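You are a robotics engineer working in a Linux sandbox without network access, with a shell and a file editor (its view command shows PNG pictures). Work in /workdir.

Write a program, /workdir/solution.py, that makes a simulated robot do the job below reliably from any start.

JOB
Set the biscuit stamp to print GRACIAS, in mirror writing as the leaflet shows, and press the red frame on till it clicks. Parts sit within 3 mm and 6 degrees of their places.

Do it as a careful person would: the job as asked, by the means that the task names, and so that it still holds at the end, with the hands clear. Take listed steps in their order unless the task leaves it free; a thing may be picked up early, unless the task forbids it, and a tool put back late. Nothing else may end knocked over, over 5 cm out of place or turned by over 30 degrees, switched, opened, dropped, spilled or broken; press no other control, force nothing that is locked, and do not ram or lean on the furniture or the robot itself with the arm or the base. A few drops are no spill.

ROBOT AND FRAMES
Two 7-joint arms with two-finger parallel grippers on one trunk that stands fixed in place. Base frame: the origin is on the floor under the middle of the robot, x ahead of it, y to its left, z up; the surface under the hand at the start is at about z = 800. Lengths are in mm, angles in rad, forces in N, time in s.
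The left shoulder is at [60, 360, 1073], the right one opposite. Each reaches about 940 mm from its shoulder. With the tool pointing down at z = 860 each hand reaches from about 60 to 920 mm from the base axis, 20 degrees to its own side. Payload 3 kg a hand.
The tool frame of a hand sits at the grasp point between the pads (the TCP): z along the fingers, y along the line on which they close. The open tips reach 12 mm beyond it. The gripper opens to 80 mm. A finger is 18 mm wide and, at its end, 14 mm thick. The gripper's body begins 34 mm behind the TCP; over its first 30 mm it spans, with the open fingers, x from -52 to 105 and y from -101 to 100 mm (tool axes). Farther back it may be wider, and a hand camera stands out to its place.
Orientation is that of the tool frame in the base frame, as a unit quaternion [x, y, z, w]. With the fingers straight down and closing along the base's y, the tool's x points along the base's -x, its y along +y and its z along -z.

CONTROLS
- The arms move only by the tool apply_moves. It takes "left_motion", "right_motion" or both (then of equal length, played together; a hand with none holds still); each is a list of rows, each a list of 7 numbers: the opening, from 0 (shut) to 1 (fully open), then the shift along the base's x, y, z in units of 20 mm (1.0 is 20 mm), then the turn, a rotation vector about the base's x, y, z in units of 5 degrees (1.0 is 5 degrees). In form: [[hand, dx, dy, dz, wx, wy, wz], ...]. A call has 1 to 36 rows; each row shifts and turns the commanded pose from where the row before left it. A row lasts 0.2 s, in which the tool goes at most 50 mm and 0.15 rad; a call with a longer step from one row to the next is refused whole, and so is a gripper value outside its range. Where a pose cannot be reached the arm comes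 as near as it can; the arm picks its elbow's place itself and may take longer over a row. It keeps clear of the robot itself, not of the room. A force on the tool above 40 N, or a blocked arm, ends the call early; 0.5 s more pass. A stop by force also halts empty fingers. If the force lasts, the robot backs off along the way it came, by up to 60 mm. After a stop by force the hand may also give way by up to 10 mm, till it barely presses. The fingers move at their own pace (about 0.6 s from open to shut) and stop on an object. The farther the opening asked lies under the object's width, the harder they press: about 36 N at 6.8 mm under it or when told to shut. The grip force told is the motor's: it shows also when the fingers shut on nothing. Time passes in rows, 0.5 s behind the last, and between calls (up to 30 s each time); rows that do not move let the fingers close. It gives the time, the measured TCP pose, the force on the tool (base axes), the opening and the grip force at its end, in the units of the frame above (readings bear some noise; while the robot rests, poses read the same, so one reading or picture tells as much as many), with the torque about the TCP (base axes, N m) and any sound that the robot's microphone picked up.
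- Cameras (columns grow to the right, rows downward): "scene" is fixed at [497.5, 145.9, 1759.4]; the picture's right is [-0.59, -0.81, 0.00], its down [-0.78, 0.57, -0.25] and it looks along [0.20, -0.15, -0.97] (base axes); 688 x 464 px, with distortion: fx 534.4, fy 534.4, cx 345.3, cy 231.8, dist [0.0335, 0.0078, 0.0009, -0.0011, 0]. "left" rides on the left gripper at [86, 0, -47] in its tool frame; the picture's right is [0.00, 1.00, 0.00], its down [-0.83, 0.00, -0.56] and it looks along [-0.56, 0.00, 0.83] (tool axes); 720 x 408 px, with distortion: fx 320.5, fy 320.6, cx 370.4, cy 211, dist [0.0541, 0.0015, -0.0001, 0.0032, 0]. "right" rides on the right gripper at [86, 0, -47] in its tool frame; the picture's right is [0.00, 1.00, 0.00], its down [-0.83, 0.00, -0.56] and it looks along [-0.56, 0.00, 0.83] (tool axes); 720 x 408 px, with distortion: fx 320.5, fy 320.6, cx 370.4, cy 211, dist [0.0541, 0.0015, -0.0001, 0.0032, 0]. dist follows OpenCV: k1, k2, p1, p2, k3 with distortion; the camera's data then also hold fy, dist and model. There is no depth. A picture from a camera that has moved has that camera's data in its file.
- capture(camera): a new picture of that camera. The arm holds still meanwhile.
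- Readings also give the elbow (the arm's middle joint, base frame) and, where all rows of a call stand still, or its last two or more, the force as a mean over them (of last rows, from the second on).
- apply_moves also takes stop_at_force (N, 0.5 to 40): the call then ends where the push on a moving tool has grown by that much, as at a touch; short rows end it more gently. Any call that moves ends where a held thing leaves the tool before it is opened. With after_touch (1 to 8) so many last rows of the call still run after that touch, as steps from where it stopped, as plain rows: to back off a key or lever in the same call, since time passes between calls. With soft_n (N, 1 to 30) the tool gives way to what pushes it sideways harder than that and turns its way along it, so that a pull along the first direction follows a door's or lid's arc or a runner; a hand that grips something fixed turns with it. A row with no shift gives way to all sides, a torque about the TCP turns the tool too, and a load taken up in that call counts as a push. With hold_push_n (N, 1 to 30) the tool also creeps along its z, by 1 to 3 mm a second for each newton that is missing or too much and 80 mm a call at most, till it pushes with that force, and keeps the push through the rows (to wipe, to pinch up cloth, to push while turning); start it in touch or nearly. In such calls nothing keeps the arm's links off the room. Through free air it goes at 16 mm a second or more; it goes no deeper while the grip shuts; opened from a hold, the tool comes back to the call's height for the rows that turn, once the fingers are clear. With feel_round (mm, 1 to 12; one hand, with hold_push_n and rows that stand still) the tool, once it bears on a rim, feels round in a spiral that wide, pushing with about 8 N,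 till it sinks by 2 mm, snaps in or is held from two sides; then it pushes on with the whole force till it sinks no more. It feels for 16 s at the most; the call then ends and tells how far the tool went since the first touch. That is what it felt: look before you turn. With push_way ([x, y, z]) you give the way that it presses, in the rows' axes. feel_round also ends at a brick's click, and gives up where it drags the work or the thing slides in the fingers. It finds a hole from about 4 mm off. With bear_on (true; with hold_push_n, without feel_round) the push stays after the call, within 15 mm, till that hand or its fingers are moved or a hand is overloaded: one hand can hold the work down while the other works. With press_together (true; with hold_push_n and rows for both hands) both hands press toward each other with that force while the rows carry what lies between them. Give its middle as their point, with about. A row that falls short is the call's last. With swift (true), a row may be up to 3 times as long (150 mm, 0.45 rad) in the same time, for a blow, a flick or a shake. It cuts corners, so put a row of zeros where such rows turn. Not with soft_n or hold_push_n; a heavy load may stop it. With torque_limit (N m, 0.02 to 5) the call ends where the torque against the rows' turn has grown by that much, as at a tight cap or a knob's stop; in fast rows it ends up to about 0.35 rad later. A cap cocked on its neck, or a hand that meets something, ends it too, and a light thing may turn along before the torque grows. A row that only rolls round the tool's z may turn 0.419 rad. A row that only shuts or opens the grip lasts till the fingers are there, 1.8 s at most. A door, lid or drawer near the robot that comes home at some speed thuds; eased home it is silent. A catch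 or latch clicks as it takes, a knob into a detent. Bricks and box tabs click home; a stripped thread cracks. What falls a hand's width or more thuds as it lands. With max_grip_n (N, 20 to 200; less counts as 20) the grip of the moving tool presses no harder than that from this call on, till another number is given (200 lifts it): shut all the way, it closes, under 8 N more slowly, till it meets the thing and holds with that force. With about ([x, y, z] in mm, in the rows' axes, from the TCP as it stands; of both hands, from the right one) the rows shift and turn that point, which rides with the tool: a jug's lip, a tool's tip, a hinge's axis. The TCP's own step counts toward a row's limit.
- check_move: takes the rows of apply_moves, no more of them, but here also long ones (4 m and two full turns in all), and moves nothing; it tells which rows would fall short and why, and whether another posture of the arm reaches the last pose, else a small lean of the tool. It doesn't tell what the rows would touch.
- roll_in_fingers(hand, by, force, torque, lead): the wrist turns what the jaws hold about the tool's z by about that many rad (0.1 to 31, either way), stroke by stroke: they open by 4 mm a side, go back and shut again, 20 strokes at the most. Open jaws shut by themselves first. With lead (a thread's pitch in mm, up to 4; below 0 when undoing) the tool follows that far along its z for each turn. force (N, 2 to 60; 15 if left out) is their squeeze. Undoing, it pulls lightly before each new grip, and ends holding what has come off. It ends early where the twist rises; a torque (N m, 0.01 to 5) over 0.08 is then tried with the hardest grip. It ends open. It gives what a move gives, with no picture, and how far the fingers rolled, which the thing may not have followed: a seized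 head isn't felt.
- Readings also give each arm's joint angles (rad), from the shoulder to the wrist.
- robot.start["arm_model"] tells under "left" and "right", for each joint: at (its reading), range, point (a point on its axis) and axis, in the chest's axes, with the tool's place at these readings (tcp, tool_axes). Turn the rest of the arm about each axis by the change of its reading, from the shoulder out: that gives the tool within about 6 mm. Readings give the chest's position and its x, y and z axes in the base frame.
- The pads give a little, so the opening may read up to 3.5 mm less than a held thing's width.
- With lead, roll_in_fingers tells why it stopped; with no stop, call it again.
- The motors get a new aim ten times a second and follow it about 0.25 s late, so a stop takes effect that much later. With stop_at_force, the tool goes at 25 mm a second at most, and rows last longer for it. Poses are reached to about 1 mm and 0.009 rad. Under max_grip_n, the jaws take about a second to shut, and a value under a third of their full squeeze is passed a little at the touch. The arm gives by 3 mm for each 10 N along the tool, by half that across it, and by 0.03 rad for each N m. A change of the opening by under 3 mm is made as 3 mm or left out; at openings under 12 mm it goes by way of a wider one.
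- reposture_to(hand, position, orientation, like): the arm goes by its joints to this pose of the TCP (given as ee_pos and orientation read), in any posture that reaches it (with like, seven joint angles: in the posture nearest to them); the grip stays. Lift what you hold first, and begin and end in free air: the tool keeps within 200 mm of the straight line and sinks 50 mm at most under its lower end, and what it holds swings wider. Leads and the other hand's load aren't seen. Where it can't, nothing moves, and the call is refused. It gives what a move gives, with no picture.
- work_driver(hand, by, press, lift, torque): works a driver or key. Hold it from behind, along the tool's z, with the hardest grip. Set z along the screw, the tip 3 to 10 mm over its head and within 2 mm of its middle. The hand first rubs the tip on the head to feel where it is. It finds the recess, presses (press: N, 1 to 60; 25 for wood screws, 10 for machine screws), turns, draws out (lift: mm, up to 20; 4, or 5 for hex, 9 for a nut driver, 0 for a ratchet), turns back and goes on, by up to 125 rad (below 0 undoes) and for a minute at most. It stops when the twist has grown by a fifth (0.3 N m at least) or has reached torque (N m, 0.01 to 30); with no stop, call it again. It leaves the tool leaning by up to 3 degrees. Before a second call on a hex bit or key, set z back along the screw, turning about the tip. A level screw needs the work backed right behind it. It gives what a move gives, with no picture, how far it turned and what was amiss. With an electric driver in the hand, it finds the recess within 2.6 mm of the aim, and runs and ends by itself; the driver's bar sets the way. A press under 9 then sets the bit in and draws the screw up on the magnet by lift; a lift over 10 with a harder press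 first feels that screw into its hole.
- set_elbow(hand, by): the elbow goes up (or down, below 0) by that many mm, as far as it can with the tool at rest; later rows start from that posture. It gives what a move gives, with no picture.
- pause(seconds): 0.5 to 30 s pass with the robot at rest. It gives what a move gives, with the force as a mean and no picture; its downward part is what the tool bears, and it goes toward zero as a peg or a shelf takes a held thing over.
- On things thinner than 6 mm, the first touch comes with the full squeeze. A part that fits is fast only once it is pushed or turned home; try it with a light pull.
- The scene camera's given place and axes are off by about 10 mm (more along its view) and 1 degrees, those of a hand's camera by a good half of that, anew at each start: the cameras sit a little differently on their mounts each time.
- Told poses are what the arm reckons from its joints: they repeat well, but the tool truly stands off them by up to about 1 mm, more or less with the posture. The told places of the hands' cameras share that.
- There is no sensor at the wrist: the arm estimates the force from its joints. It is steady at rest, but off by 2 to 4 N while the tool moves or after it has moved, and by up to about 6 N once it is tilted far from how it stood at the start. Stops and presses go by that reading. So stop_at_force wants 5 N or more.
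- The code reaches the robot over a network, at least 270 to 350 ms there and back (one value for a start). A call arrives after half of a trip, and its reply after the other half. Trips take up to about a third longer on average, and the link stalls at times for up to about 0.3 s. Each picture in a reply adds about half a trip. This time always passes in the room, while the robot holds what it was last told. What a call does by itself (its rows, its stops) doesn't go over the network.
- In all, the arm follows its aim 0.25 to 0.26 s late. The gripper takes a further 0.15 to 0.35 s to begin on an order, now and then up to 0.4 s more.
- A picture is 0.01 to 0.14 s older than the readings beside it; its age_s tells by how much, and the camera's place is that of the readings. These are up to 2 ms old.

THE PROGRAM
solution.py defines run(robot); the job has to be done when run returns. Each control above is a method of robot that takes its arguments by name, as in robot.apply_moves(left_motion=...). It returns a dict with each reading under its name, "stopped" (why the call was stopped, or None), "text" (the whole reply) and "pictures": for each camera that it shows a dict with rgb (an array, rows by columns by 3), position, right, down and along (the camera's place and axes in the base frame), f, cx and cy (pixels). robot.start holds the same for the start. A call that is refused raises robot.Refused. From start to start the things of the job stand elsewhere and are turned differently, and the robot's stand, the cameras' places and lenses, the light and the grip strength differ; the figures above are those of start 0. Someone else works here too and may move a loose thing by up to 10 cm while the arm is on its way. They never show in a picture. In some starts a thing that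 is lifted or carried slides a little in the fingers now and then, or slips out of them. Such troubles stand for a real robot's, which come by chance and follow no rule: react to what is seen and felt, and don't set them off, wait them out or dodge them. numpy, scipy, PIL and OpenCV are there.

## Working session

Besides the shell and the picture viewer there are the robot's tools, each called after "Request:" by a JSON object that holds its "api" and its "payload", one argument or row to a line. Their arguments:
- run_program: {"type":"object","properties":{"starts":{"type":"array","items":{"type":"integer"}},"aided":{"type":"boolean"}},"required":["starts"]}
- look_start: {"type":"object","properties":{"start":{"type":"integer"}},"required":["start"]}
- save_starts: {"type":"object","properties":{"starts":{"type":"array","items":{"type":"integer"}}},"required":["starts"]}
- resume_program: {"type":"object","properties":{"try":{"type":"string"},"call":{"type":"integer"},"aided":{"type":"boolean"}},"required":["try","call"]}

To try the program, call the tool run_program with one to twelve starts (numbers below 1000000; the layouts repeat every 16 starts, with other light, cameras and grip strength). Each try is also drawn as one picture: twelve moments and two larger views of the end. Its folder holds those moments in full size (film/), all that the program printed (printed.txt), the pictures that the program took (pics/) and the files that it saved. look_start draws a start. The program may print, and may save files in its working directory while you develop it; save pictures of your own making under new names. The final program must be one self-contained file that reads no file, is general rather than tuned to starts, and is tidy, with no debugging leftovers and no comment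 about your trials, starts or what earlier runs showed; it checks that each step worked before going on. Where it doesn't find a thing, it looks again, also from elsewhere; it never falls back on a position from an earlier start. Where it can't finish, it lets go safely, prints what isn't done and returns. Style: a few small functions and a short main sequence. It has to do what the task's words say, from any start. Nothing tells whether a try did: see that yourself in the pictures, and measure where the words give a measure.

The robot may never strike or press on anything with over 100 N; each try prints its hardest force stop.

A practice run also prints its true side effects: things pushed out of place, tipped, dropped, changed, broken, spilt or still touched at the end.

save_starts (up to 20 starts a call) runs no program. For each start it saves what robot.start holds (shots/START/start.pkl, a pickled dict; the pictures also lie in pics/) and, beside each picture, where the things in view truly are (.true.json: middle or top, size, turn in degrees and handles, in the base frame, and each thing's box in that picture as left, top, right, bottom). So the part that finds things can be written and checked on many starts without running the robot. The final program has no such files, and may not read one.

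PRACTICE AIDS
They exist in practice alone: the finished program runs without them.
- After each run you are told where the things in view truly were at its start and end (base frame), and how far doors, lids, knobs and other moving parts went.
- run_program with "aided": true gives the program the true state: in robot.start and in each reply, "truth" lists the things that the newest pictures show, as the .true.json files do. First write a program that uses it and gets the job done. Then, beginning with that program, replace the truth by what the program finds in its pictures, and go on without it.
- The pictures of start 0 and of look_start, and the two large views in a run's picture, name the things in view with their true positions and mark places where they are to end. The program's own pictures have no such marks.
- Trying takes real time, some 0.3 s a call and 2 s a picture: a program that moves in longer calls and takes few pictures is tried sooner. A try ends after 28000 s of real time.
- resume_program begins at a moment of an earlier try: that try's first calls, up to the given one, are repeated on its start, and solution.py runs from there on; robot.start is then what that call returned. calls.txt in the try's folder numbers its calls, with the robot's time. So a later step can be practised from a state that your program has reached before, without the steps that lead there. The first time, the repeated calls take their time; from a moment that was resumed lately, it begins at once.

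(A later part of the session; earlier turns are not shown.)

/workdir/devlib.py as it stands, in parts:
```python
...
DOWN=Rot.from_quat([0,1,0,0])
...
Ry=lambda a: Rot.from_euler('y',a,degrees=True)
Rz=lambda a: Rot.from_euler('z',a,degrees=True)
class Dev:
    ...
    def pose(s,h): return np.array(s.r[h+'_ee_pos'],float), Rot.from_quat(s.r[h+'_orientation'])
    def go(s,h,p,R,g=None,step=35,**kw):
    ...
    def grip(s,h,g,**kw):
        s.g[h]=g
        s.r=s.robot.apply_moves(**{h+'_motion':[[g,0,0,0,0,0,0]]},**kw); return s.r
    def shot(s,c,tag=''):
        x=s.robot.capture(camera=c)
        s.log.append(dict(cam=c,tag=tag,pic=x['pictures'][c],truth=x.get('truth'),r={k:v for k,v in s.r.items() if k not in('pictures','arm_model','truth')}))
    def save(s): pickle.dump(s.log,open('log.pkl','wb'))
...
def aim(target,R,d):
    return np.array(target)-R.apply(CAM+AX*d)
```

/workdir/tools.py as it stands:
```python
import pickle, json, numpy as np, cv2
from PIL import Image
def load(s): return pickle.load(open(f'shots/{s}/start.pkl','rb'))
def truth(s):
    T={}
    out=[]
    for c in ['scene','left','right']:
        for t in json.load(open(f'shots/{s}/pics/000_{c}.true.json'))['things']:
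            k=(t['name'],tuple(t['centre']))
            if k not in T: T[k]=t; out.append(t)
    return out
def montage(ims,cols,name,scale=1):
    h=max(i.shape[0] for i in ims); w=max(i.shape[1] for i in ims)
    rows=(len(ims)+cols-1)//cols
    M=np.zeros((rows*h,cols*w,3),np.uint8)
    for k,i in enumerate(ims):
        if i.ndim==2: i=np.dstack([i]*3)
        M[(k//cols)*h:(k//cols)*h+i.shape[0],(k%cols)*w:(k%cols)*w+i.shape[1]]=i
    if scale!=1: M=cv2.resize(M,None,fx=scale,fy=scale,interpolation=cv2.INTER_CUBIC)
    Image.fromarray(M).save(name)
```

View /workdir/v/b.png

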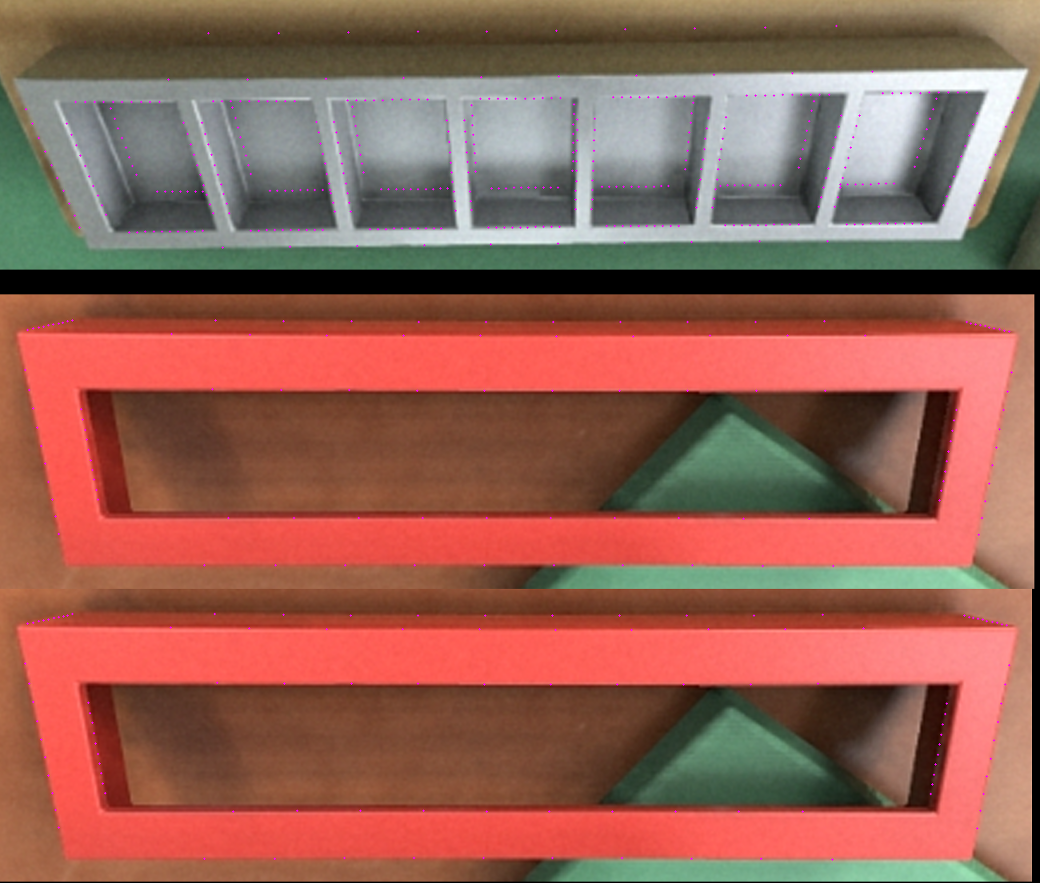

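```bash
cd /workdir
cat devlib.py > solution.py; cat >> solution.py <<'E'
def run(robot):
    D=Dev(robot); h='right'
    D.go('left',[450,450,1150],DOWN)
    def mv(rows,**kw):
        p0,R0=D.pose(h)
        D.r=robot.apply_moves(right_motion=[[D.g[h],*(np.array(r[:3])/20),*(np.array(r[3:6] if len(r)>3 else [0,0,0])/5)] for r in rows],**kw)
        p,R=D.pose(h); print(np.sum([r[:3] for r in rows],0).round(2),len(rows),'->',(p-p0).round(2),p,np.degrees((R*DOWN.inv()).as_rotvec()).round(2),D.r['right_force'],D.r['clock'])
    D.go(h,[648,-125,900],DOWN); print(D.pose(h)[0])
    Z=[0,0,0]
    mv([Z]);mv([Z]);mv([Z]*5)
    for i in range(4): mv([[.3,0,0]])
    for i in range(4): mv([[-.3,0,0]])
    for i in range(3): mv([[0,.3,0]])
    for i in range(3): mv([[0,-.3,0]])
    mv([[0,0,-2]]*5);mv([[0,0,-2]]*5);mv([Z]*3);mv([[0,0,5]]*4);mv([Z]*3)
    mv([[0,0,-2]]*5,stop_at_force=6);mv([[0,0,-2]]*5,stop_at_force=6)
    mv([[0,0,0,0,0,.3]]);mv([[0,0,0,0,0,.3]]);mv([[0,0,0,0,0,-.6]])
    mv([[0,30,10]]*3);mv([Z]);mv([[0,-30,0]]*3);mv([Z])
    print(D.r['text'])
    # watch the right fingers with the left camera
    D.go(h,[600,-50,1000],DOWN)
    for yaw,g in [(0,1),(-60,1),(-90,.3)]:
        D.go(h,[600,-50,1000],Rz(yaw)*DOWN,g=g)
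        R=Rz(-90)*Ry(-56)*DOWN
        D.go('left',aim([600,-50,1005],R,230),R); D.shot('left','f'); D.shot('right','f')
    D.save()
E
```

```text
(no output)
```

Request:
{"api": "run_program", "payload": {
  "starts": [0]
}}

```text
start 0: the program ran to its end; ended at 63 s after 46 calls; force stops 0; side effects: none; picture: runs/004_start0/film.png
truly, at the start (base frame, mm): stamp block middle [766.0, -18.0, 831.0], turned -89.0 degrees; letter g tile middle [681.0, -268.0, 812.0], turned -39.0 degrees; letter r tile middle [674.0, 102.0, 824.0], turned 56.0 degrees; letter a tile middle [700.0, -296.0, 812.0], turned -95.0 degrees; letter c tile middle [811.0, 113.0, 824.0], turned -89.0 degrees; letter i tile middle [792.0, -190.0, 824.0], turned -89.0 degrees; letter a tile middle [592.0, 28.0, 824.0], turned 69.0 degrees; letter s tile middle [648.0, -125.0, 824.0], turned -7.0 degrees; stamp frame middle [533.0, 171.0, 816.0], turned 37.0 degrees; letter u tile middle [678.0, 171.0, 824.0], turned -87.0 degrees; wooden biscuit press middle [615.0, 455.0, 843.0], turned 90.0 degrees; letter p tile middle [689.0, -209.0, 824.0], turned 93.0 degrees; letter e tile middle [764.0, 117.0, 824.0], turned -91.0 degrees; dough ball middle [747.0, -305.0, 820.0]; dough ball middle [753.0, -382.0, 820.0]; white thread middle [664.0, -408.0, 801.0]
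truly, at the end (base frame, mm): stamp block middle [766.0, -18.0, 831.0], turned -89.0 degrees; letter g tile middle [681.0, -268.0, 812.0], turned -39.0 degrees; letter r tile middle [674.0, 102.0, 824.0], turned 56.0 degrees; letter a tile middle [700.0, -296.0, 812.0], turned -95.0 degrees; letter c tile middle [811.0, 113.0, 824.0], turned -89.0 degrees; letter i tile middle [792.0, -190.0, 824.0], turned -89.0 degrees; letter a tile middle [592.0, 28.0, 824.0], turned 69.0 degrees; letter s tile middle [648.0, -125.0, 824.0], turned -7.0 degrees; stamp frame middle [533.0, 171.0, 816.0], turned 37.0 degrees; small green board middle [706.0, -19.0, 806.0], turned -89.0 degrees; letter p tile middle [689.0, -209.0, 824.0], turned 93.0 degrees; dough ball middle [747.0, -305.0, 820.0]; stamp leaflet middle [969.0, -3.0, 933.0], turned -91.0 degrees; dough ball middle [753.0, -382.0, 820.0]; wooden biscuit press middle [615.0, 455.0, 843.0], turned 90.0 degrees; dough ball middle [822.0, -393.0, 817.0]
. 0.] [ 648.2 -124.8  900.3] [0. 0. 0.] [-0.7, 1.3, -0.6] 20.1
[0.  0.3 0. ] 1 -> [0. 0. 0.] [ 648.2 -124.8  900.3] [0. 0. 0.] [-0.8, 1.4, -0.5] 21.1
[ 0.  -0.3  0. ] 1 -> [0. 0. 0.] [ 648.2 -124.8  900.3] [0. 0. 0.] [-0.8, 1.3, -0.6] 22.2
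[ 0.  -0.3  0. ] 1 -> [0. 0. 0.] [ 648.2 -124.8  900.3] [0. 0. 0.] [-0.7, 1.3, -0.6] 23.3
[ 0.  -0.3  0. ] 1 -> [0. 0. 0.] [ 648.2 -124.8  900.3] [0. 0. 0.] [-0.7, 1.3, -0.6] 24.4
[  0   0 -10] 5 -> [  0.1  -0.2 -10. ] [ 648.3 -125.   890.3] [0. 0. 0.] [-0.3, 1.2, -0.4] 26.2
[  0   0 -10] 5 -> [ -0.1   0.  -10.4] [ 648.2 -125.   879.9] [0. 0. 0.] [0.8, 1.0, -0.1] 28.1
[0 0 0] 3 -> [0.  0.  0.3] [ 648.2 -125.   880.2] [0. 0. 0.] [0.8, 0.9, -0.2] 29.6
[ 0  0 20] 4 -> [-0.2  0.  19.9] [ 648.  -125.   900.1] [0. 0. 0.] [0.1, 1.4, -0.4] 31.2
[0 0 0] 3 -> [0.1 0.  0. ] [ 648.1 -125.   900.1] [0. 0. 0.] [0.1, 1.6, -0.2] 32.7
[  0   0 -10] 5 -> [  0.3   0.3 -10.2] [ 648.4 -124.7  889.9] [0. 0. 0.] [-1.6, 1.8, -0.1] 34.6
[  0   0 -10] 5 -> [-0.1  0.1 -9.7] [ 648.3 -124.6  880.2] [0. 0. 0.] [0.3, 3.2, 0.2] 36.5
[0 0 0] 1 -> [ 0.  -0.1  0.2] [ 648.3 -124.7  880.4] [0. 0. 0.] [0.4, 3.2, 0.1] 37.6
[0 0 0] 1 -> [0. 0. 0.] [ 648.3 -124.7  880.4] [0.   0.   0.46] [0.5, 3.1, -0.2] 38.6
[0 0 0] 1 -> [0.  0.1 0. ] [ 648.3 -124.6  880.4] [0. 0. 0.] [0.6, 2.9, 0.2] 39.7
[ 0 90 30] 3 -> [-0.4 89.  29.2] [647.9 -35.6 909.6] [-0.23  0.11  0.  ] [1.3, 1.9, -0.1] 41.2
[0 0 0] 1 -> [-0.1  0.4  0.4] [647.8 -35.2 910. ] [0. 0. 0.] [1.5, 1.7, 0.5] 42.2
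[  0 -90   0] 3 -> [  0.2 -89.8   0.5] [ 648.  -125.   910.5] [0.11 0.   0.11] [-0.4, 1.0, -0.7] 43.7
[0 0 0] 1 -> [ 0.2 -0.2 -0.4] [ 648.2 -125.2  910.1] [0. 0. 0.] [-0.6, 0.6, -1.0] 44.8
clock: 44.8
left_ee_pos: [451.0, 449.4, 1149.1]
left_orientation: [-0.001, 1.0, 0.0, 0.0]
left_force: [-0.5, -1.0, -0.9]
left_mean force: [-0.51, -0.95, -0.87]
left_moment: [0.1, -0.02, -0.16]
left_width: 80.2
left_grip_force: 0.0
left_joint angles: [-0.04, -0.504, -0.155, 2.367, -0.079, 1.276, -0.154]
left_elbow: [-22.0, 369.1, 1389.1]
right_ee_pos: [648.2, -125.2, 910.1]
right_orientation: [0.0, 1.0, 0.0, 0.0]
right_force: [-0.6, 0.6, -1.0]
right_mean force: [-0.55, 0.52, -0.94]
right_moment: [0.04, 0.0, 0.09]
right_width: 80.2
right_grip_force: 0.1
right_joint angles: [0.26, 0.45, 0.129, 1.885, -0.077, 0.812, 0.429]
right_elbow: [261.2, -294.9, 1321.9]
right joints allow a turn about the tool's z of: [1.745, -4.538]
chest position: [0.1, 0.1, 1072.9]
chest axes: [[1.0, 0.0, 0.0], [0.0, 1.0, 0.0], [0.0, 0.0, 1.0]]
```

```bash
cd /workdir; head -18 runs/004_start0/printed.txt; python3 -c "
from tools import *
L=pickle.load(open('runs/004_start0/log.pkl','rb'))
t=[cv2.resize(l['pic']['rgb'][150:290,270:470],None,fx=2.4,fy=2.4,interpolation=cv2.INTER_CUBIC) for l in L if l['cam']=='left']
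t+=[cv2.resize(L[1]['pic']['rgb'][268:408,80:280],None,fx=2.4,fy=2.4,interpolation=cv2.INTER_CUBIC),cv2.resize(L[3]['pic']['rgb'][268:408,450:650],None,fx=2.4,fy=2.4,interpolation=cv2.INTER_CUBIC),cv2.resize(L[5]['pic']['rgb'][268:408,260:460],None,fx=2.4,fy=2.4,interpolation=cv2.INTER_CUBIC)]
t=[(255*(x/255.)**.55).astype(np.uint8) for x in t]
montage(t,3,'v/a.png')"
```

```text
[ 648.3 -124.4  900.7]
[0 0 0] 1 -> [ 0.  -0.4 -0.3] [ 648.3 -124.8  900.4] [0. 0. 0.] [-0.7, 0.8, -0.3] 6.4
[0 0 0] 1 -> [0. 0. 0.] [ 648.3 -124.8  900.4] [0. 0. 0.] [-0.7, 1.0, -0.2] 7.5
[0 0 0] 5 -> [0. 0. 0.] [ 648.3 -124.8  900.4] [0. 0. 0.] [-0.8, 1.0, -0.4] 9.3
[0.3 0.  0. ] 1 -> [0. 0. 0.] [ 648.3 -124.8  900.4] [0. 0. 0.] [-0.7, 0.8, -0.3] 10.5
[0.3 0.  0. ] 1 -> [ 1.  -0.6 -0.2] [ 649.3 -125.4  900.2] [0. 0. 0.] [-0.8, 1.6, -0.5] 11.5
[0.3 0.  0. ] 1 -> [0.  0.  0.1] [ 649.3 -125.4  900.3] [0. 0. 0.] [-0.9, 1.6, -0.5] 12.6
[0.3 0.  0. ] 1 -> [0. 0. 0.] [ 649.3 -125.4  900.3] [0. 0. 0.] [-0.8, 1.6, -0.4] 13.7
[-0.3  0.   0. ] 1 -> [0. 0. 0.] [ 649.3 -125.4  900.3] [0. 0. 0.] [-0.9, 1.6, -0.6] 14.7
[-0.3  0.   0. ] 1 -> [0. 0. 0.] [ 649.3 -125.4  900.3] [0. 0. 0.] [-0.8, 1.6, -0.4] 15.8
[-0.3  0.   0. ] 1 -> [0.  0.1 0. ] [ 649.3 -125.3  900.3] [0. 0. 0.] [-0.8, 1.6, -0.6] 16.9
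[-0.3  0.   0. ] 1 -> [-1.1  0.6  0. ] [ 648.2 -124.7  900.3] [0. 0. 0.] [-0.9, 1.3, -0.7] 17.9
[0.  0.3 0. ] 1 -> [ 0.  -0.1  0. ] [ 648.2 -124.8  900.3] [0. 0. 0.] [-0.7, 1.4, -0.6] 19.0
[0.  0.3 0. ] 1 -> [0. 0. 0.] [ 648.2 -124.8  900.3] [0. 0. 0.] [-0.7, 1.3, -0.6] 20.1
[0.  0.3 0. ] 1 -> [0. 0. 0.] [ 648.2 -124.8  900.3] [0. 0. 0.] [-0.8, 1.4, -0.5] 21.1
[ 0.  -0.3  0. ] 1 -> [0. 0. 0.] [ 648.2 -124.8  900.3] [0. 0. 0.] [-0.8, 1.3, -0.6] 22.2
[ 0.  -0.3  0. ] 1 -> [0. 0. 0.] [ 648.2 -124.8  900.3] [0. 0. 0.] [-0.7, 1.3, -0.6] 23.3
[ 0.  -0.3  0. ] 1 -> [0. 0. 0.] [ 648.2 -124.8  900.3] [0. 0. 0.] [-0.7, 1.3, -0.6] 24.4
```

View /workdir/v/a.png

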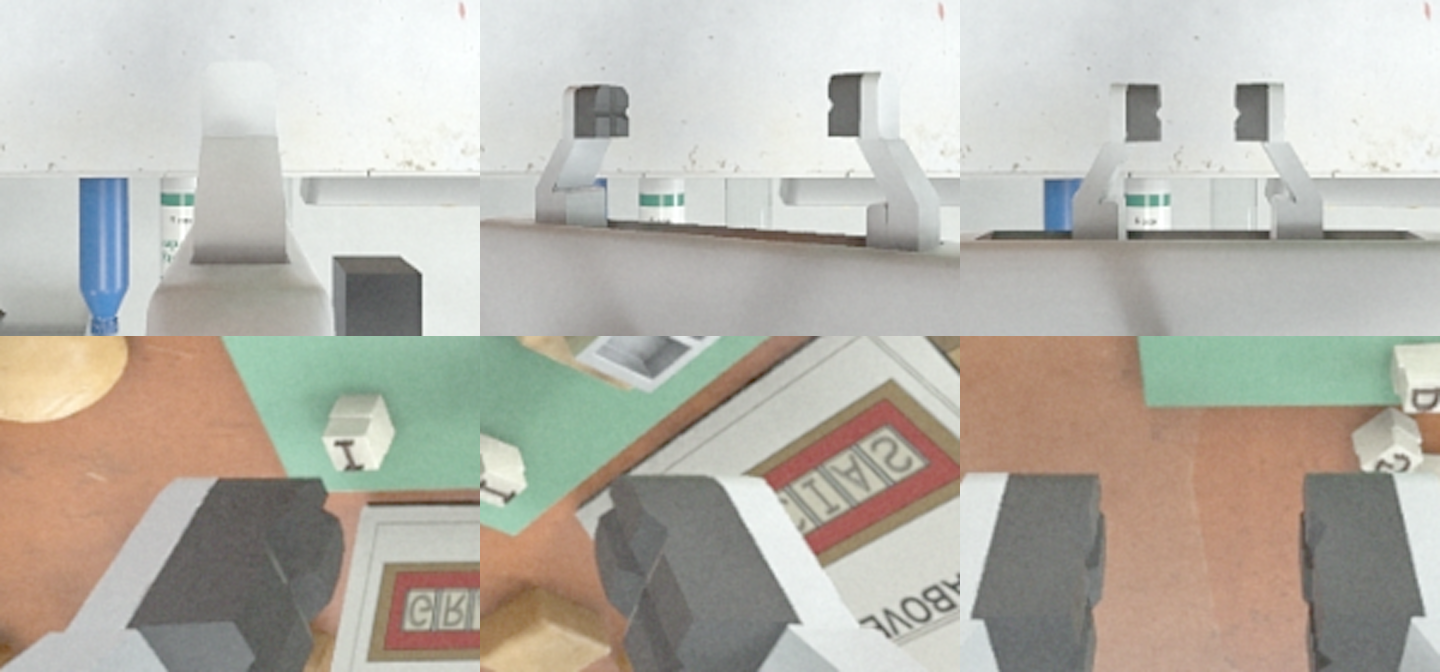

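```bash
cd /workdir
mkdir -p src; cat > src/core0.py <<'E'
import cv2
import numpy as np
from scipy.spatial.transform import Rotation

def rot(v): return Rotation.from_rotvec(v).as_matrix()
def rotvec(R): return Rotation.from_matrix(R).as_rotvec()
def pose(R=np.eye(3), p=(0,0,0)):
    T=np.eye(4); T[:3,:3]=R; T[:3,3]=p; return T
def apply(T,P): return P@T[:3,:3].T+T[:3,3]
inv=np.linalg.inv
MOUNT={n:np.eye(4) for n in ('left','right','scene')}
class View:
    def __init__(s,name,pic):
        s.name=name; s.rgb=pic['rgb']
        u,_,vt=np.linalg.svd(np.array([pic['right'],pic['down'],pic['along']],float).T)
        s.told=pose(u@vt,pic['position'])
        s.f=np.array([pic['f'],pic['fy']]); s.c=np.array([pic['cx'],pic['cy']]); s.k=np.array(pic['dist'])
        s.img=cv2.GaussianBlur(s.rgb.astype(np.float32),(0,0),0.6)
    @property
    def T(s): return s.told@MOUNT[s.name]
    def project(s,X):
        T=s.T; Y=(X-T[:3,3])@T[:3,:3]; z=np.maximum(Y[...,2],1); x=Y[...,0]/z; y=Y[...,1]/z
        k1,k2,p1,p2,k3=s.k; r2=np.minimum(x*x+y*y,4); g=1+r2*(k1+r2*(k2+r2*k3))
        return np.stack([x*g+2*p1*x*y+p2*(r2+2*x*x), y*g+p1*(r2+2*y*y)+2*p2*x*y],-1)*s.f+s.c
def sample(img,uv):
    m=uv.reshape(-1,uv.shape[-2],2).astype(np.float32)
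    return cv2.remap(img,m,None,cv2.INTER_LINEAR,borderMode=cv2.BORDER_REPLICATE).reshape(uv.shape[:-1]+img.shape[2:])
def rect(x,y,z,x0=0):
    c=[(x0-x,-y,z),(x0+x,-y,z),(x0+x,y,z),(x0-x,y,z)]
    return [(c[i-1],c[i]) for i in range(4)]
def posts(x,y,z0,z1): return [((a,b,z0),(a,b,z1)) for a in (-x,x) for b in (-y,y)]
class Shape:
    def __init__(s,edges,boxes,step):
        P,D=[],[]
        for a,b in np.array(edges,float):
            L=np.linalg.norm(b-a); n=max(2,round(L/step))
            P+=[a+(b-a)*t for t in (np.arange(n)+1)/(n+1)]; D+=[(b-a)/L]*n
        s.P,s.D,s.boxes=np.array(P),np.array(D),np.array(boxes,float)
def hidden(P,eye,boxes):
    d=(eye-P)[:,None]+1e-9
    a=(boxes[:,0]+.15-P[:,None])/d; b=(boxes[:,1]-.15-P[:,None])/d
    t0=np.minimum(a,b).max(2); t1=np.maximum(a,b).min(2)
    return ((t1>np.maximum(t0,0))&(t0<1)).any(1)
TILE=Shape(rect(9,11,20.7)+rect(9,13,0)+rect(9,13,11)[1::2]+posts(9,13,0,11)+posts(9,11,11,20.7),[((-9,-13,0),(9,13,11)),((-9,-11,10),(9,11,20.7))],1.5)
BLOCK=Shape(rect(81,17.5,0)+[e for i in range(-3,4) for e in rect(9.5,13.5,0,22*i)],[((-95,-28,-39),(95,28,-12))],3)
FRAME=Shape(rect(85.5,22,19.5)+rect(77,12.2,19.5)+rect(85.5,22,0)+posts(85.5,22,0,19.5),[((-85.5,-22,0),(85.5,-12.2,19.5)),((-85.5,12.2,0),(85.5,22,19.5)),((-85.5,-22,0),(-77,22,19.5)),((77,-22,0),(85.5,22,19.5))],3)
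def edge_offsets(v,uv,nrm,rad):
    s=np.arange(-rad-1,rad+1.01,0.5); tan=nrm[:,::-1]*[-1,1]
    Q=uv[:,None]+nrm[:,None]*s[:,None]
    prof=sum(sample(v.img,Q+o*tan[:,None]) for o in (-1.2,0,1.2))/3
    g=np.linalg.norm(prof[:,2:]-prof[:,:-2],axis=2); s=s[2:-2]
    a,b,c=g[:,:-2],g[:,1:-1],g[:,2:]
    sc=np.where((b>=a)&(b>=c)&(b>4),np.minimum(b,25)*np.exp(-(s/rad)**2),0)
    i=sc.argmax(1); r=np.arange(len(uv)); a,b,c=a[r,i],b[r,i],c[r,i]
    return s[i]+0.25*(a-c)/np.minimum(a-2*b+c,-1e-6), sc[r,i]>0
def fit(shape,T,views,rads,others=(),prior=np.r_[.1,.1,.1,3,3,3]):
    T=T.copy()
    for rad in rads:
        J,r,n=[],[],0
        for v in views:
            C=v.T; eye=C[:3,3]; X=apply(T,shape.P); uv=v.project(X)
            ok=~hidden(shape.P,apply(inv(T),eye),shape.boxes)&(uv>4).all(1)&(uv<np.array(v.rgb.shape[1::-1])-5).all(1)
            for To,B in others: Ti=inv(To); ok&=~hidden(apply(Ti,X),apply(Ti,eye),B)
            X,uv=X[ok],uv[ok]; n+=len(X)
            if not len(X): continue
            t=v.project(X+shape.D[ok]@T[:3,:3].T*.1)-uv; nrm=t[:,::-1]*[1,-1]/np.linalg.norm(t,axis=1)[:,None]
            off,found=edge_offsets(v,uv,nrm,rad)
            g=np.stack([((v.project(X+e*.1)-uv)*nrm).sum(1)*10 for e in np.eye(3)],1)
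            J.append(np.c_[g,np.cross(X-T[:3,3],g)][found]); r.append(off[found])
        J,r=np.concatenate(J),np.concatenate(r); x=np.zeros(6)
        for _ in range(5):
            w=1/(1+((r-J@x)/max(.4,rad/3))**2)
            x=np.linalg.solve(J.T@(J*w[:,None])+np.diag(prior**2),J.T@(w*r))
        T[:3,:3]=rot(x[3:])@T[:3,:3]; T[:3,3]+=x[:3]
    return T,(abs(r-J@x)<.8).sum()/max(n,1)
E
cat devlib.py src/core0.py > solution.py; cat >> solution.py <<'E'
from scipy.optimize import least_squares
def calibrate(views,B):
    K=np.array([[x,y,0] for x in (-81,81) for y in (-17.5,17.5)],float)
    for rads in [(16,12,8,5,3,2,2),(4,3,2,1.5)]:
        fits=[fit(BLOCK,B,[v],rads) for v in views]
        print([round(q,2) for _,q in fits])
        seen=[(v.told,apply(inv(v.T)@T,K)) for v,(T,q) in zip(views,fits) if q>.5]
        P=lambda x: pose(rot(x[3:]),x[:3])
        f=lambda x: np.r_[np.concatenate([apply(t@P(x[:6]),k)-apply(B@P(x[6:]),K) for t,k in seen]).ravel(),x[:3]/15,x[3:6]/.03]
        s=least_squares(f,np.zeros(12),loss='soft_l1',f_scale=.5); x=s.x
        MOUNT[views[0].name]=P(x[:6]); B=B@P(x[6:]); print(x[:3].round(2),np.degrees(x[3:6]).round(2),B[:3,3].round(2),np.sqrt(np.mean(s.fun**2)))
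    return B
def run(robot):
    D=Dev(robot); h='right'
    D.go('left',[450,450,1150],DOWN)
    def look(tag=''):
        D.shot(h,tag); return View(h,D.log[-1]['pic'])
    tool=lambda: pose(D.pose(h)[1].as_matrix(),D.pose(h)[0])
    cmd=[None]
    def mv(T,step=30,settle=1,**kw):
        d=T[:3,3]-cmd[0][:3,3]; w=rotvec(T[:3,:3]@cmd[0][:3,:3].T)
        n=int(max(1,np.ceil(np.linalg.norm(d)/step),np.ceil(np.linalg.norm(w)/0.13)))
        D.r=robot.apply_moves(right_motion=[[D.g[h],*(d/n/20),*(np.degrees(w)/n/5)]]*n+[[D.g[h],0,0,0,0,0,0]]*settle,**kw)
        cmd[0]=tool() if D.r['stopped'] else T
        ex=[l for l in D.r['text'].split('\n') if not l.startswith(('left_','right_','chest','clock')) and 'allow' not in l]
        if ex: print('  !!',ex)
    up=lambda T,z: pose(p=(0,0,z))@T
    B=pose(Rz(-89).as_matrix(),[766,-18,851]); vs=[]
    D.go(h,[700,-100,1000],DOWN)
    for yaw,tilt,d in [(0,-15,170),(45,15,170),(100,25,170),(-60,0,190),(0,10,220)]:
        R=Rz(yaw)*Ry(tilt)*DOWN; p=aim(B[:3,3],R,d); p[2]=max(p[2],890); D.go(h,p,R); vs.append(look('cal'))
    B=calibrate(vs,B)
    t=pose(Rz(-7).as_matrix(),[648,-125,812])
    G=pose(Rz(0).as_matrix()@DOWN.as_matrix(),[0,0,11+1.5+12])
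    cmd[0]=tool(); D.g[h]=.5
    mv(up(t@G,45)); v=look('pre'); t,q=fit(TILE,t,[v],(10,7,5,3,2,1.5)); print('tile',t[:3,3].round(2),np.degrees(rotvec(t[:3,:3])).round(1),q)
    mv(up(t@G,15)); v2=look('pre'); t,q=fit(TILE,t,[v,v2],(3,2,1.5)); print('tile',t[:3,3].round(2),np.degrees(rotvec(t[:3,:3])).round(1),q)
    t[:3,:3]=rot([0,0,rotvec(t[:3,:3])[2]])
    mv(t@G,step=5); look('open'); D.grip(h,0); print(D.r['right_width'],D.r['right_grip_force'],D.r['right_force']); look('shut')
    H=inv(tool())@t
    FING=np.array([((-9,11,-30),(9,26,12.2)),((-9,-26,-30),(9,-11,12.2))])
    def inhand(v):
        nonlocal H
        T,q=fit(TILE,tool()@H,[v],(6,4,3,2,1.5),[(tool(),FING)]); H=inv(tool())@T
        return np.r_[H[:3,3],np.degrees(rotvec(H[:3,:3]@DOWN.as_matrix())),q].round(2)
    print('expected',H[:3,3].round(2))
    mv(up(t@G,80)); print('inhand',inhand(look('held')))
    H0=pose(DOWN.as_matrix(),H[:3,3]); H0=H.copy()
    slot=lambda x,y,z: B@pose(p=(66+x,y,z))@pose(Rz(180).as_matrix())
    mv(up(slot(0,0,0)@inv(H),50)); 
    for dx,dy in [(0,0),(.7,0),(-.7,0),(1.4,0),(-1.4,0),(0,.7),(0,-.7),(0,1.4),(0,-1.4),(2.2,0),(-2.2,0),(0,0)]:
        mv(slot(dx,dy,12)@inv(H)); v=look('hover')
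        ih=inhand(v); B,q=fit(BLOCK,B,[v],(6,4,2,1.5),[(tool(),FING),(tool()@H,TILE.boxes)])
        mv(slot(dx,dy,2)@inv(H),step=5); a=(inv(slot(0,0,0))@tool()@H)[:3,3]
        mv(slot(dx,dy,-8)@inv(H),step=1,stop_at_force=6); b=(inv(slot(0,0,0))@tool()@H)[:3,3]
        print((dx,dy),'ih',ih,'B',B[:3,3].round(2),round(q,2),'over',a.round(2),'end',b.round(2),D.r['right_force'],D.r['stopped'])
        look('in'); mv(up(cmd[0],15),step=5)
    mv(slot(0,0,2)@inv(H),step=5); mv(slot(0,0,-14)@inv(H),step=1,stop_at_force=6); print((inv(slot(0,0,0))@tool()@H)[:3,3],D.r['right_force'])
    D.grip(h,.4); mv(up(cmd[0],40)); look('end')
    D.save()
E
```

```text
(no output)
```

Request:
{"api": "run_program", "payload": {
  "starts": [0]
}}

```text
start 0: the program ran to its end; ended at 137 s after 100 calls; force stops 0; side effects: none; picture: runs/005_start0/film.png
truly, at the start (base frame, mm): stamp block middle [766.0, -18.0, 831.0], turned -89.0 degrees; letter g tile middle [681.0, -268.0, 812.0], turned -39.0 degrees; letter r tile middle [674.0, 102.0, 824.0], turned 56.0 degrees; letter a tile middle [700.0, -296.0, 812.0], turned -95.0 degrees; letter c tile middle [811.0, 113.0, 824.0], turned -89.0 degrees; letter i tile middle [792.0, -190.0, 824.0], turned -89.0 degrees; letter a tile middle [592.0, 28.0, 824.0], turned 69.0 degrees; letter s tile middle [648.0, -125.0, 824.0], turned -7.0 degrees; stamp frame middle [533.0, 171.0, 816.0], turned 37.0 degrees; letter u tile middle [678.0, 171.0, 824.0], turned -87.0 degrees; wooden biscuit press middle [615.0, 455.0, 843.0], turned 90.0 degrees; letter p tile middle [689.0, -209.0, 824.0], turned 93.0 degrees; letter e tile middle [764.0, 117.0, 824.0], turned -91.0 degrees; dough ball middle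 [747.0, -305.0, 820.0]; dough ball middle [753.0, -382.0, 820.0]; white thread middle [664.0, -408.0, 801.0]
truly, at the end (base frame, mm): stamp block middle [766.0, -18.0, 831.0], turned -89.0 degrees; letter g tile middle [681.0, -268.0, 812.0], turned -39.0 degrees; letter r tile middle [674.0, 102.0, 824.0], turned 56.0 degrees; letter a tile middle [700.0, -296.0, 812.0], turned -95.0 degrees; letter c tile middle [811.0, 113.0, 824.0], turned -89.0 degrees; letter i tile middle [792.0, -190.0, 824.0], turned -89.0 degrees; letter a tile middle [592.0, 28.0, 824.0], turned 69.0 degrees; letter s tile middle [766.0, -84.0, 857.0], turned 93.0 degrees; stamp frame middle [533.0, 171.0, 816.0], turned 37.0 degrees; small green board middle [706.0, -19.0, 806.0], turned -89.0 degrees; stamp leaflet middle [969.0, -3.0, 933.0], turned -91.0 degrees; letter e tile middle [764.0, 117.0, 824.0], turned -91.0 degrees; dough ball middle [747.0, -305.0, 820.0]; letter u tile middle [678.0, 171.0, 824.0], turned -87.0 degrees; dough block middle [926.0, -308.0, 811.0]; dough ball middle [753.0, -382.0, 820.0]
(0, 1.4) ih [ 0.09 -1.5  24.23 -0.89  2.13 -0.69  0.82] B [768.29 -18.9  857.18] 0.67 over [ 0.08 -0.81  1.85] end [-0.05 -1.21  1.86] [0.4, 1.9, 0.5] stopped in row 6 (right hand): the force on the tool changed by as much as was asked; the commanded pose now lies on the row's line, as far along as the tool got
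  !! ["stopped in row 7 (right hand): the force on the tool changed by as much as was asked; the commanded pose now lies on the row's line, as far along as the tool got"]
(0, -1.4) ih [ 1.00e-02 -1.40e+00  2.44e+01 -9.30e-01  1.77e+00 -1.06e+00  7.90e-01] B [768.37 -20.22 857.76] 0.66 over [-0.22  1.4   1.47] end [ 0.06  0.96 -0.02] [0.5, 2.3, -1.5] stopped in row 7 (right hand): the force on the tool changed by as much as was asked; the commanded pose now lies on the row's line, as far along as the tool got
  !! ["stopped in row 7 (right hand): the force on the tool changed by as much as was asked; the commanded pose now lies on the row's line, as far along as the tool got"]
(2.2, 0) ih [-0.39 -1.49 24.34 -0.37  1.22 -0.81  0.85] B [767.66 -20.23 858.11] 0.62 over [-1.81  0.4   1.87] end [-1.77 -0.09  0.19] [2.1, 1.2, 0.6] stopped in row 7 (right hand): the force on the tool changed by as much as was asked; the commanded pose now lies on the row's line, as far along as the tool got
  !! ["stopped in row 7 (right hand): the force on the tool changed by as much as was asked; the commanded pose now lies on the row's line, as far along as the tool got"]
(-2.2, 0) ih [-0.07 -1.24 24.34 -0.64  1.36 -0.75  0.81] B [768.41 -19.67 857.85] 0.7 over [1.83 0.45 1.66] end [ 1.9  -0.08  0.37] [1.8, 1.2, 0.0] stopped in row 7 (right hand): the force on the tool changed by as much as was asked; the commanded pose now lies on the row's line, as far along as the tool got
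  !! ["stopped in row 6 (right hand): the force on the tool changed by as much as was asked; the commanded pose now lies on the row's line, as far along as the tool got"]
(0, 0) ih [-0.14 -1.39 24.53 -1.03  2.18 -0.85  0.84] B [768.27 -18.9  857.12] 0.62 over [-0.45  0.15  1.6 ] end [-0.37 -0.06  1.31] [1.9, 3.4, 0.6] stopped in row 6 (right hand): the force on the tool changed by as much as was asked; the commanded pose now lies on the row's line, as far along as the tool got
  !! ["stopped in row 6 (right hand): the force on the tool changed by as much as was asked; the commanded pose now lies on the row's line, as far along as the tool got"]
[ 0.02068809 -0.20882943  1.403863  ] [-0.1, 2.4, 0.1]
```

```bash
cd /workdir; cat runs/005_start0/printed.txt
```

```text
!! None ['right hand out of reach, approached as far as the arm can: row 6 (row 6: the arm is stretched; short by 4.0 mm and 0.052 rad)']
!! None ['right hand out of reach, approached as far as the arm can: row 1 (row 1: the arm is stretched; short by 3.0 mm and 0.087 rad)']
!! None ['right hand out of reach, approached as far as the arm can: row 8 (row 8: the arm is stretched; short by 2.0 mm and 0.052 rad)']
[np.float64(0.79), np.float64(0.77), np.float64(0.77), np.float64(0.82), np.float64(0.79)]
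[ 0.09  4.54 -0.58] [ 0.01  0.95 -0.41] [769.47 -18.67 853.01] 1.3420117224966692
[np.float64(0.79), np.float64(0.77), np.float64(0.79), np.float64(0.84), np.float64(0.78)]
[ 1.36  4.48 -1.84] [-0.19  0.81 -0.7 ] [768.66 -17.94 854.58] 1.0072013530639374
tile [ 647.64 -125.73  819.77] [ -3.1 -17.1  -7.1] 0.5645161290322581
tile [ 647.94 -125.49  819.52] [ -2.2 -17.3  -7.1] 0.5121951219512195
20.9 36.2 [1.1, 2.0, 0.1]
expected [-0.55  0.03 24.28]
inhand [-3.23 -0.67 24.85  1.21 -0.87  1.58  0.82]
  !! ["stopped in row 5 (right hand): the force on the tool changed by as much as was asked; the commanded pose now lies on the row's line, as far along as the tool got"]
(0, 0) ih [ 0.32 -1.69 23.39  1.1  -0.29  0.25  0.68] B [767.21 -16.61 856.15] 0.68 over [ 0.03 -0.11  4.55] end [0.53 0.31 4.93] [1.2, 3.2, 0.3] stopped in row 5 (right hand): the force on the tool changed by as much as was asked; the commanded pose now lies on the row's line, as far along as the tool got
  !! ["stopped in row 6 (right hand): the force on the tool changed by as much as was asked; the commanded pose now lies on the row's line, as far along as the tool got"]
(0.7, 0) ih [-0.57 -1.3  24.51 -0.84  1.1  -0.99  0.84] B [768.11 -19.34 857.5 ] 0.67 over [-1.9   0.1   0.97] end [-1.71 -0.11  0.98] [-0.6, 1.9, 0.5] stopped in row 6 (right hand): the force on the tool changed by as much as was asked; the commanded pose now lies on the row's line, as far along as the tool got
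  !! ["stopped in row 6 (right hand): the force on the tool changed by as much as was asked; the commanded pose now lies on the row's line, as far along as the tool got"]
(-0.7, 0) ih [ 0.   -1.47 24.24 -1.45  2.15 -1.15  0.82] B [767.98 -19.39 857.38] 0.68 over [0.33 0.06 1.93] end [ 0.81 -0.23  1.13] [0.5, 1.8, 1.4] stopped in row 6 (right hand): the force on the tool changed by as much as was asked; the commanded pose now lies on the row's line, as far along as the tool got
  !! ["stopped in row 6 (right hand): the force on the tool changed by as much as was asked; the commanded pose now lies on the row's line, as far along as the tool got"]
(1.4, 0) ih [-0.36 -1.37 24.6  -0.95  1.41 -1.05  0.83] B [768.13 -19.68 857.64] 0.66 over [-1.93  0.03  1.84] end [-1.93  0.11  0.64] [0.7, 2.6, 1.6] stopped in row 6 (right hand): the force on the tool changed by as much as was asked; the commanded pose now lies on the row's line, as far along as the tool got
  !! ["stopped in row 6 (right hand): the force on the tool changed by as much as was asked; the commanded pose now lies on the row's line, as far along as the tool got"]
(-1.4, 0) ih [ 0.21 -1.45 24.16 -1.18  2.22 -0.9   0.81] B [768.19 -18.79 857.17] 0.63 over [1.72 0.14 1.7 ] end [1.55 0.04 1.61] [2.8, 0.9, -0.2] stopped in row 6 (right hand): the force on the tool changed by as much as was asked; the commanded pose now lies on the row's line, as far along as the tool got
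  !! ["stopped in row 7 (right hand): the force on the tool changed by as much as was asked; the commanded pose now lies on the row's line, as far along as the tool got"]
(0, 0.7) ih [-0.05 -1.47 24.57 -1.1   1.81 -1.1   0.77] B [768.07 -19.64 857.59] 0.63 over [-0.29 -0.33  1.59] end [-0.13 -0.97  0.61] [-0.4, 1.6, 0.7] stopped in row 7 (right hand): the force on the tool changed by as much as was asked; the commanded pose now lies on the row's line, as far along as the tool got
  !! ["stopped in row 6 (right hand): the force on the tool changed by as much as was asked; the commanded pose now lies on the row's line, as far along as the tool got"]
(0, -0.7) ih [-0.42 -1.73 24.43 -0.49  1.17 -1.06  0.82] B [768.44 -19.26 857.24] 0.64 over [0.23 1.37 1.8 ] end [0.15 1.07 1.32] [1.0, 2.0, 0.7] stopped in row 6 (right hand): the force on the tool changed by as much as was asked; the commanded pose now lies on the row's line, as far along as the tool got
  !! ["stopped in row 6 (right hand): the force on the tool changed by as much as was asked; the commanded pose now lies on the row's line, as far along as the tool got"]
(0, 1.4) ih [ 0.09 -1.5  24.23 -0.89  2.13 -0.69  0.82] B [768.29 -18.9  857.18] 0.67 over [ 0.08 -0.81  1.85] end [-0.05 -1.21  1.86] [0.4, 1.9, 0.5] stopped in row 6 (right hand): the force on the tool changed by as much as was asked; the commanded pose now lies on the row's line, as far along as the tool got
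  !! ["stopped in row 7 (right hand): the force on the tool changed by as much as was asked; the commanded pose now lies on the row's line, as far along as the tool got"]
(0, -1.4) ih [ 1.00e-02 -1.40e+00  2.44e+01 -9.30e-01  1.77e+00 -1.06e+00  7.90e-01] B [768.37 -20.22 857.76] 0.66 over [-0.22  1.4   1.47] end [ 0.06  0.96 -0.02] [0.5, 2.3, -1.5] stopped in row 7 (right hand): the force on the tool changed by as much as was asked; the commanded pose now lies on the row's line, as far along as the tool got
  !! ["stopped in row 7 (right hand): the force on the tool changed by as much as was asked; the commanded pose now lies on the row's line, as far along as the tool got"]
(2.2, 0) ih [-0.39 -1.49 24.34 -0.37  1.22 -0.81  0.85] B [767.66 -20.23 858.11] 0.62 over [-1.81  0.4   1.87] end [-1.77 -0.09  0.19] [2.1, 1.2, 0.6] stopped in row 7 (right hand): the force on the tool changed by as much as was asked; the commanded pose now lies on the row's line, as far along as the tool got
  !! ["stopped in row 7 (right hand): the force on the tool changed by as much as was asked; the commanded pose now lies on the row's line, as far along as the tool got"]
(-2.2, 0) ih [-0.07 -1.24 24.34 -0.64  1.36 -0.75  0.81] B [768.41 -19.67 857.85] 0.7 over [1.83 0.45 1.66] end [ 1.9  -0.08  0.37] [1.8, 1.2, 0.0] stopped in row 7 (right hand): the force on the tool changed by as much as was asked; the commanded pose now lies on the row's line, as far along as the tool got
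  !! ["stopped in row 6 (right hand): the force on the tool changed by as much as was asked; the commanded pose now lies on the row's line, as far along as the tool got"]
(0, 0) ih [-0.14 -1.39 24.53 -1.03  2.18 -0.85  0.84] B [768.27 -18.9  857.12] 0.62 over [-0.45  0.15  1.6 ] end [-0.37 -0.06  1.31] [1.9, 3.4, 0.6] stopped in row 6 (right hand): the force on the tool changed by as much as was asked; the commanded pose now lies on the row's line, as far along as the tool got
  !! ["stopped in row 6 (right hand): the force on the tool changed by as much as was asked; the commanded pose now lies on the row's line, as far along as the tool got"]
[ 0.02068809 -0.20882943  1.403863  ] [-0.1, 2.4, 0.1]
```

```bash
cd /workdir; cat > dbg.py <<'E'
import cv2, numpy as np
def overlay(S,v,items,sc=3,pad=12,crop=True):
    im=cv2.resize(v.rgb,None,fx=sc,fy=sc,interpolation=cv2.INTER_CUBIC); U=[]
    for shape,T in items:
        u=v.project(S.apply(T,shape.P))[~S.hidden(shape.P,S.apply(S.inv(T),v.T[:3,3]),shape.boxes)]; U.append(u)
        for p in u:
            if abs(p).max()<5000: cv2.circle(im,tuple(np.round((p+.5)*sc-.5).astype(int)),1,(255,0,255),-1)
    if not crop: return im
    u=np.concatenate(U); lo=np.maximum(u.min(0)-pad,0); hi=np.maximum(u.max(0)+pad,lo+5)
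    return im[int(lo[1]*sc):int(hi[1]*sc),int(lo[0]*sc):int(hi[0]*sc)]
E
cat > t1.py <<'E'
import sys; sys.path.insert(0,'src')
import core0 as S
from core0 import *
from tools import *; from dbg import *
L=pickle.load(open('runs/005_start0/log.pkl','rb'))
vs=[View('right',l['pic']) for l in L if l['tag']=='cal']
B=pose(rot([0,0,np.radians(-89)]),[766,-18,851]); ims=[]
for v in vs:
    T,q=fit(BLOCK,B,[v],(16,12,8,5,3,2,2)); print(T[:3,3].round(1),Rotation.from_matrix(T[:3,:3]).as_euler('ZYX',degrees=True).round(1),q)
    ims.append(overlay(S,v,[(BLOCK,T)],1.6))
S.MOUNT['right']=pose(rot(np.radians([-.29,.63,.05])),[1.85,.83,5.37])
for v in vs:
    T,q=fit(BLOCK,pose(rot([0,0,np.radians(-89.27)]),[767.7,-18.9,850.3]),[v],(3,2,2)); print(T[:3,3].round(1),Rotation.from_matrix(T[:3,:3]).as_euler('ZYX',degrees=True).round(1),q)
v=View('right',[l for l in L if l['tag']=='hover'][0]['pic'])
ims.append(v.rgb)
montage(ims,2,'v/a.png')
E
python3 t1.py
```

```text
[767.5 -21.7 848.2] [-88.1   1.    1.6] 0.7894736842105263
[767.5 -23.1 850.8] [-88.6   1.1   3.1] 0.7660818713450293
[768.1 -22.9 850.5] [-88.6   1.1   3.3] 0.7748538011695907
[766.4 -17.1 853.3] [-89.7  -0.4  -3. ] 0.8216374269005848
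[764.7 -22.  849.9] [-88.4   1.9   2.6] 0.7865497076023392
[768.2 -19.2 850. ] [-89.1   0.   -0. ] 0.97953216374269
[767.3 -19.  850.5] [-89.3  -0.1  -0.1] 0.9649122807017544
[767.8 -18.8 850.3] [-89.2  -0.   -0. ] 0.9532163742690059
[768.  -19.1 850.2] [-89.4  -0.2   0.1] 1.0
[767.8 -19.  850. ] [-89.3  -0.2   0.6] 0.9473684210526315
```

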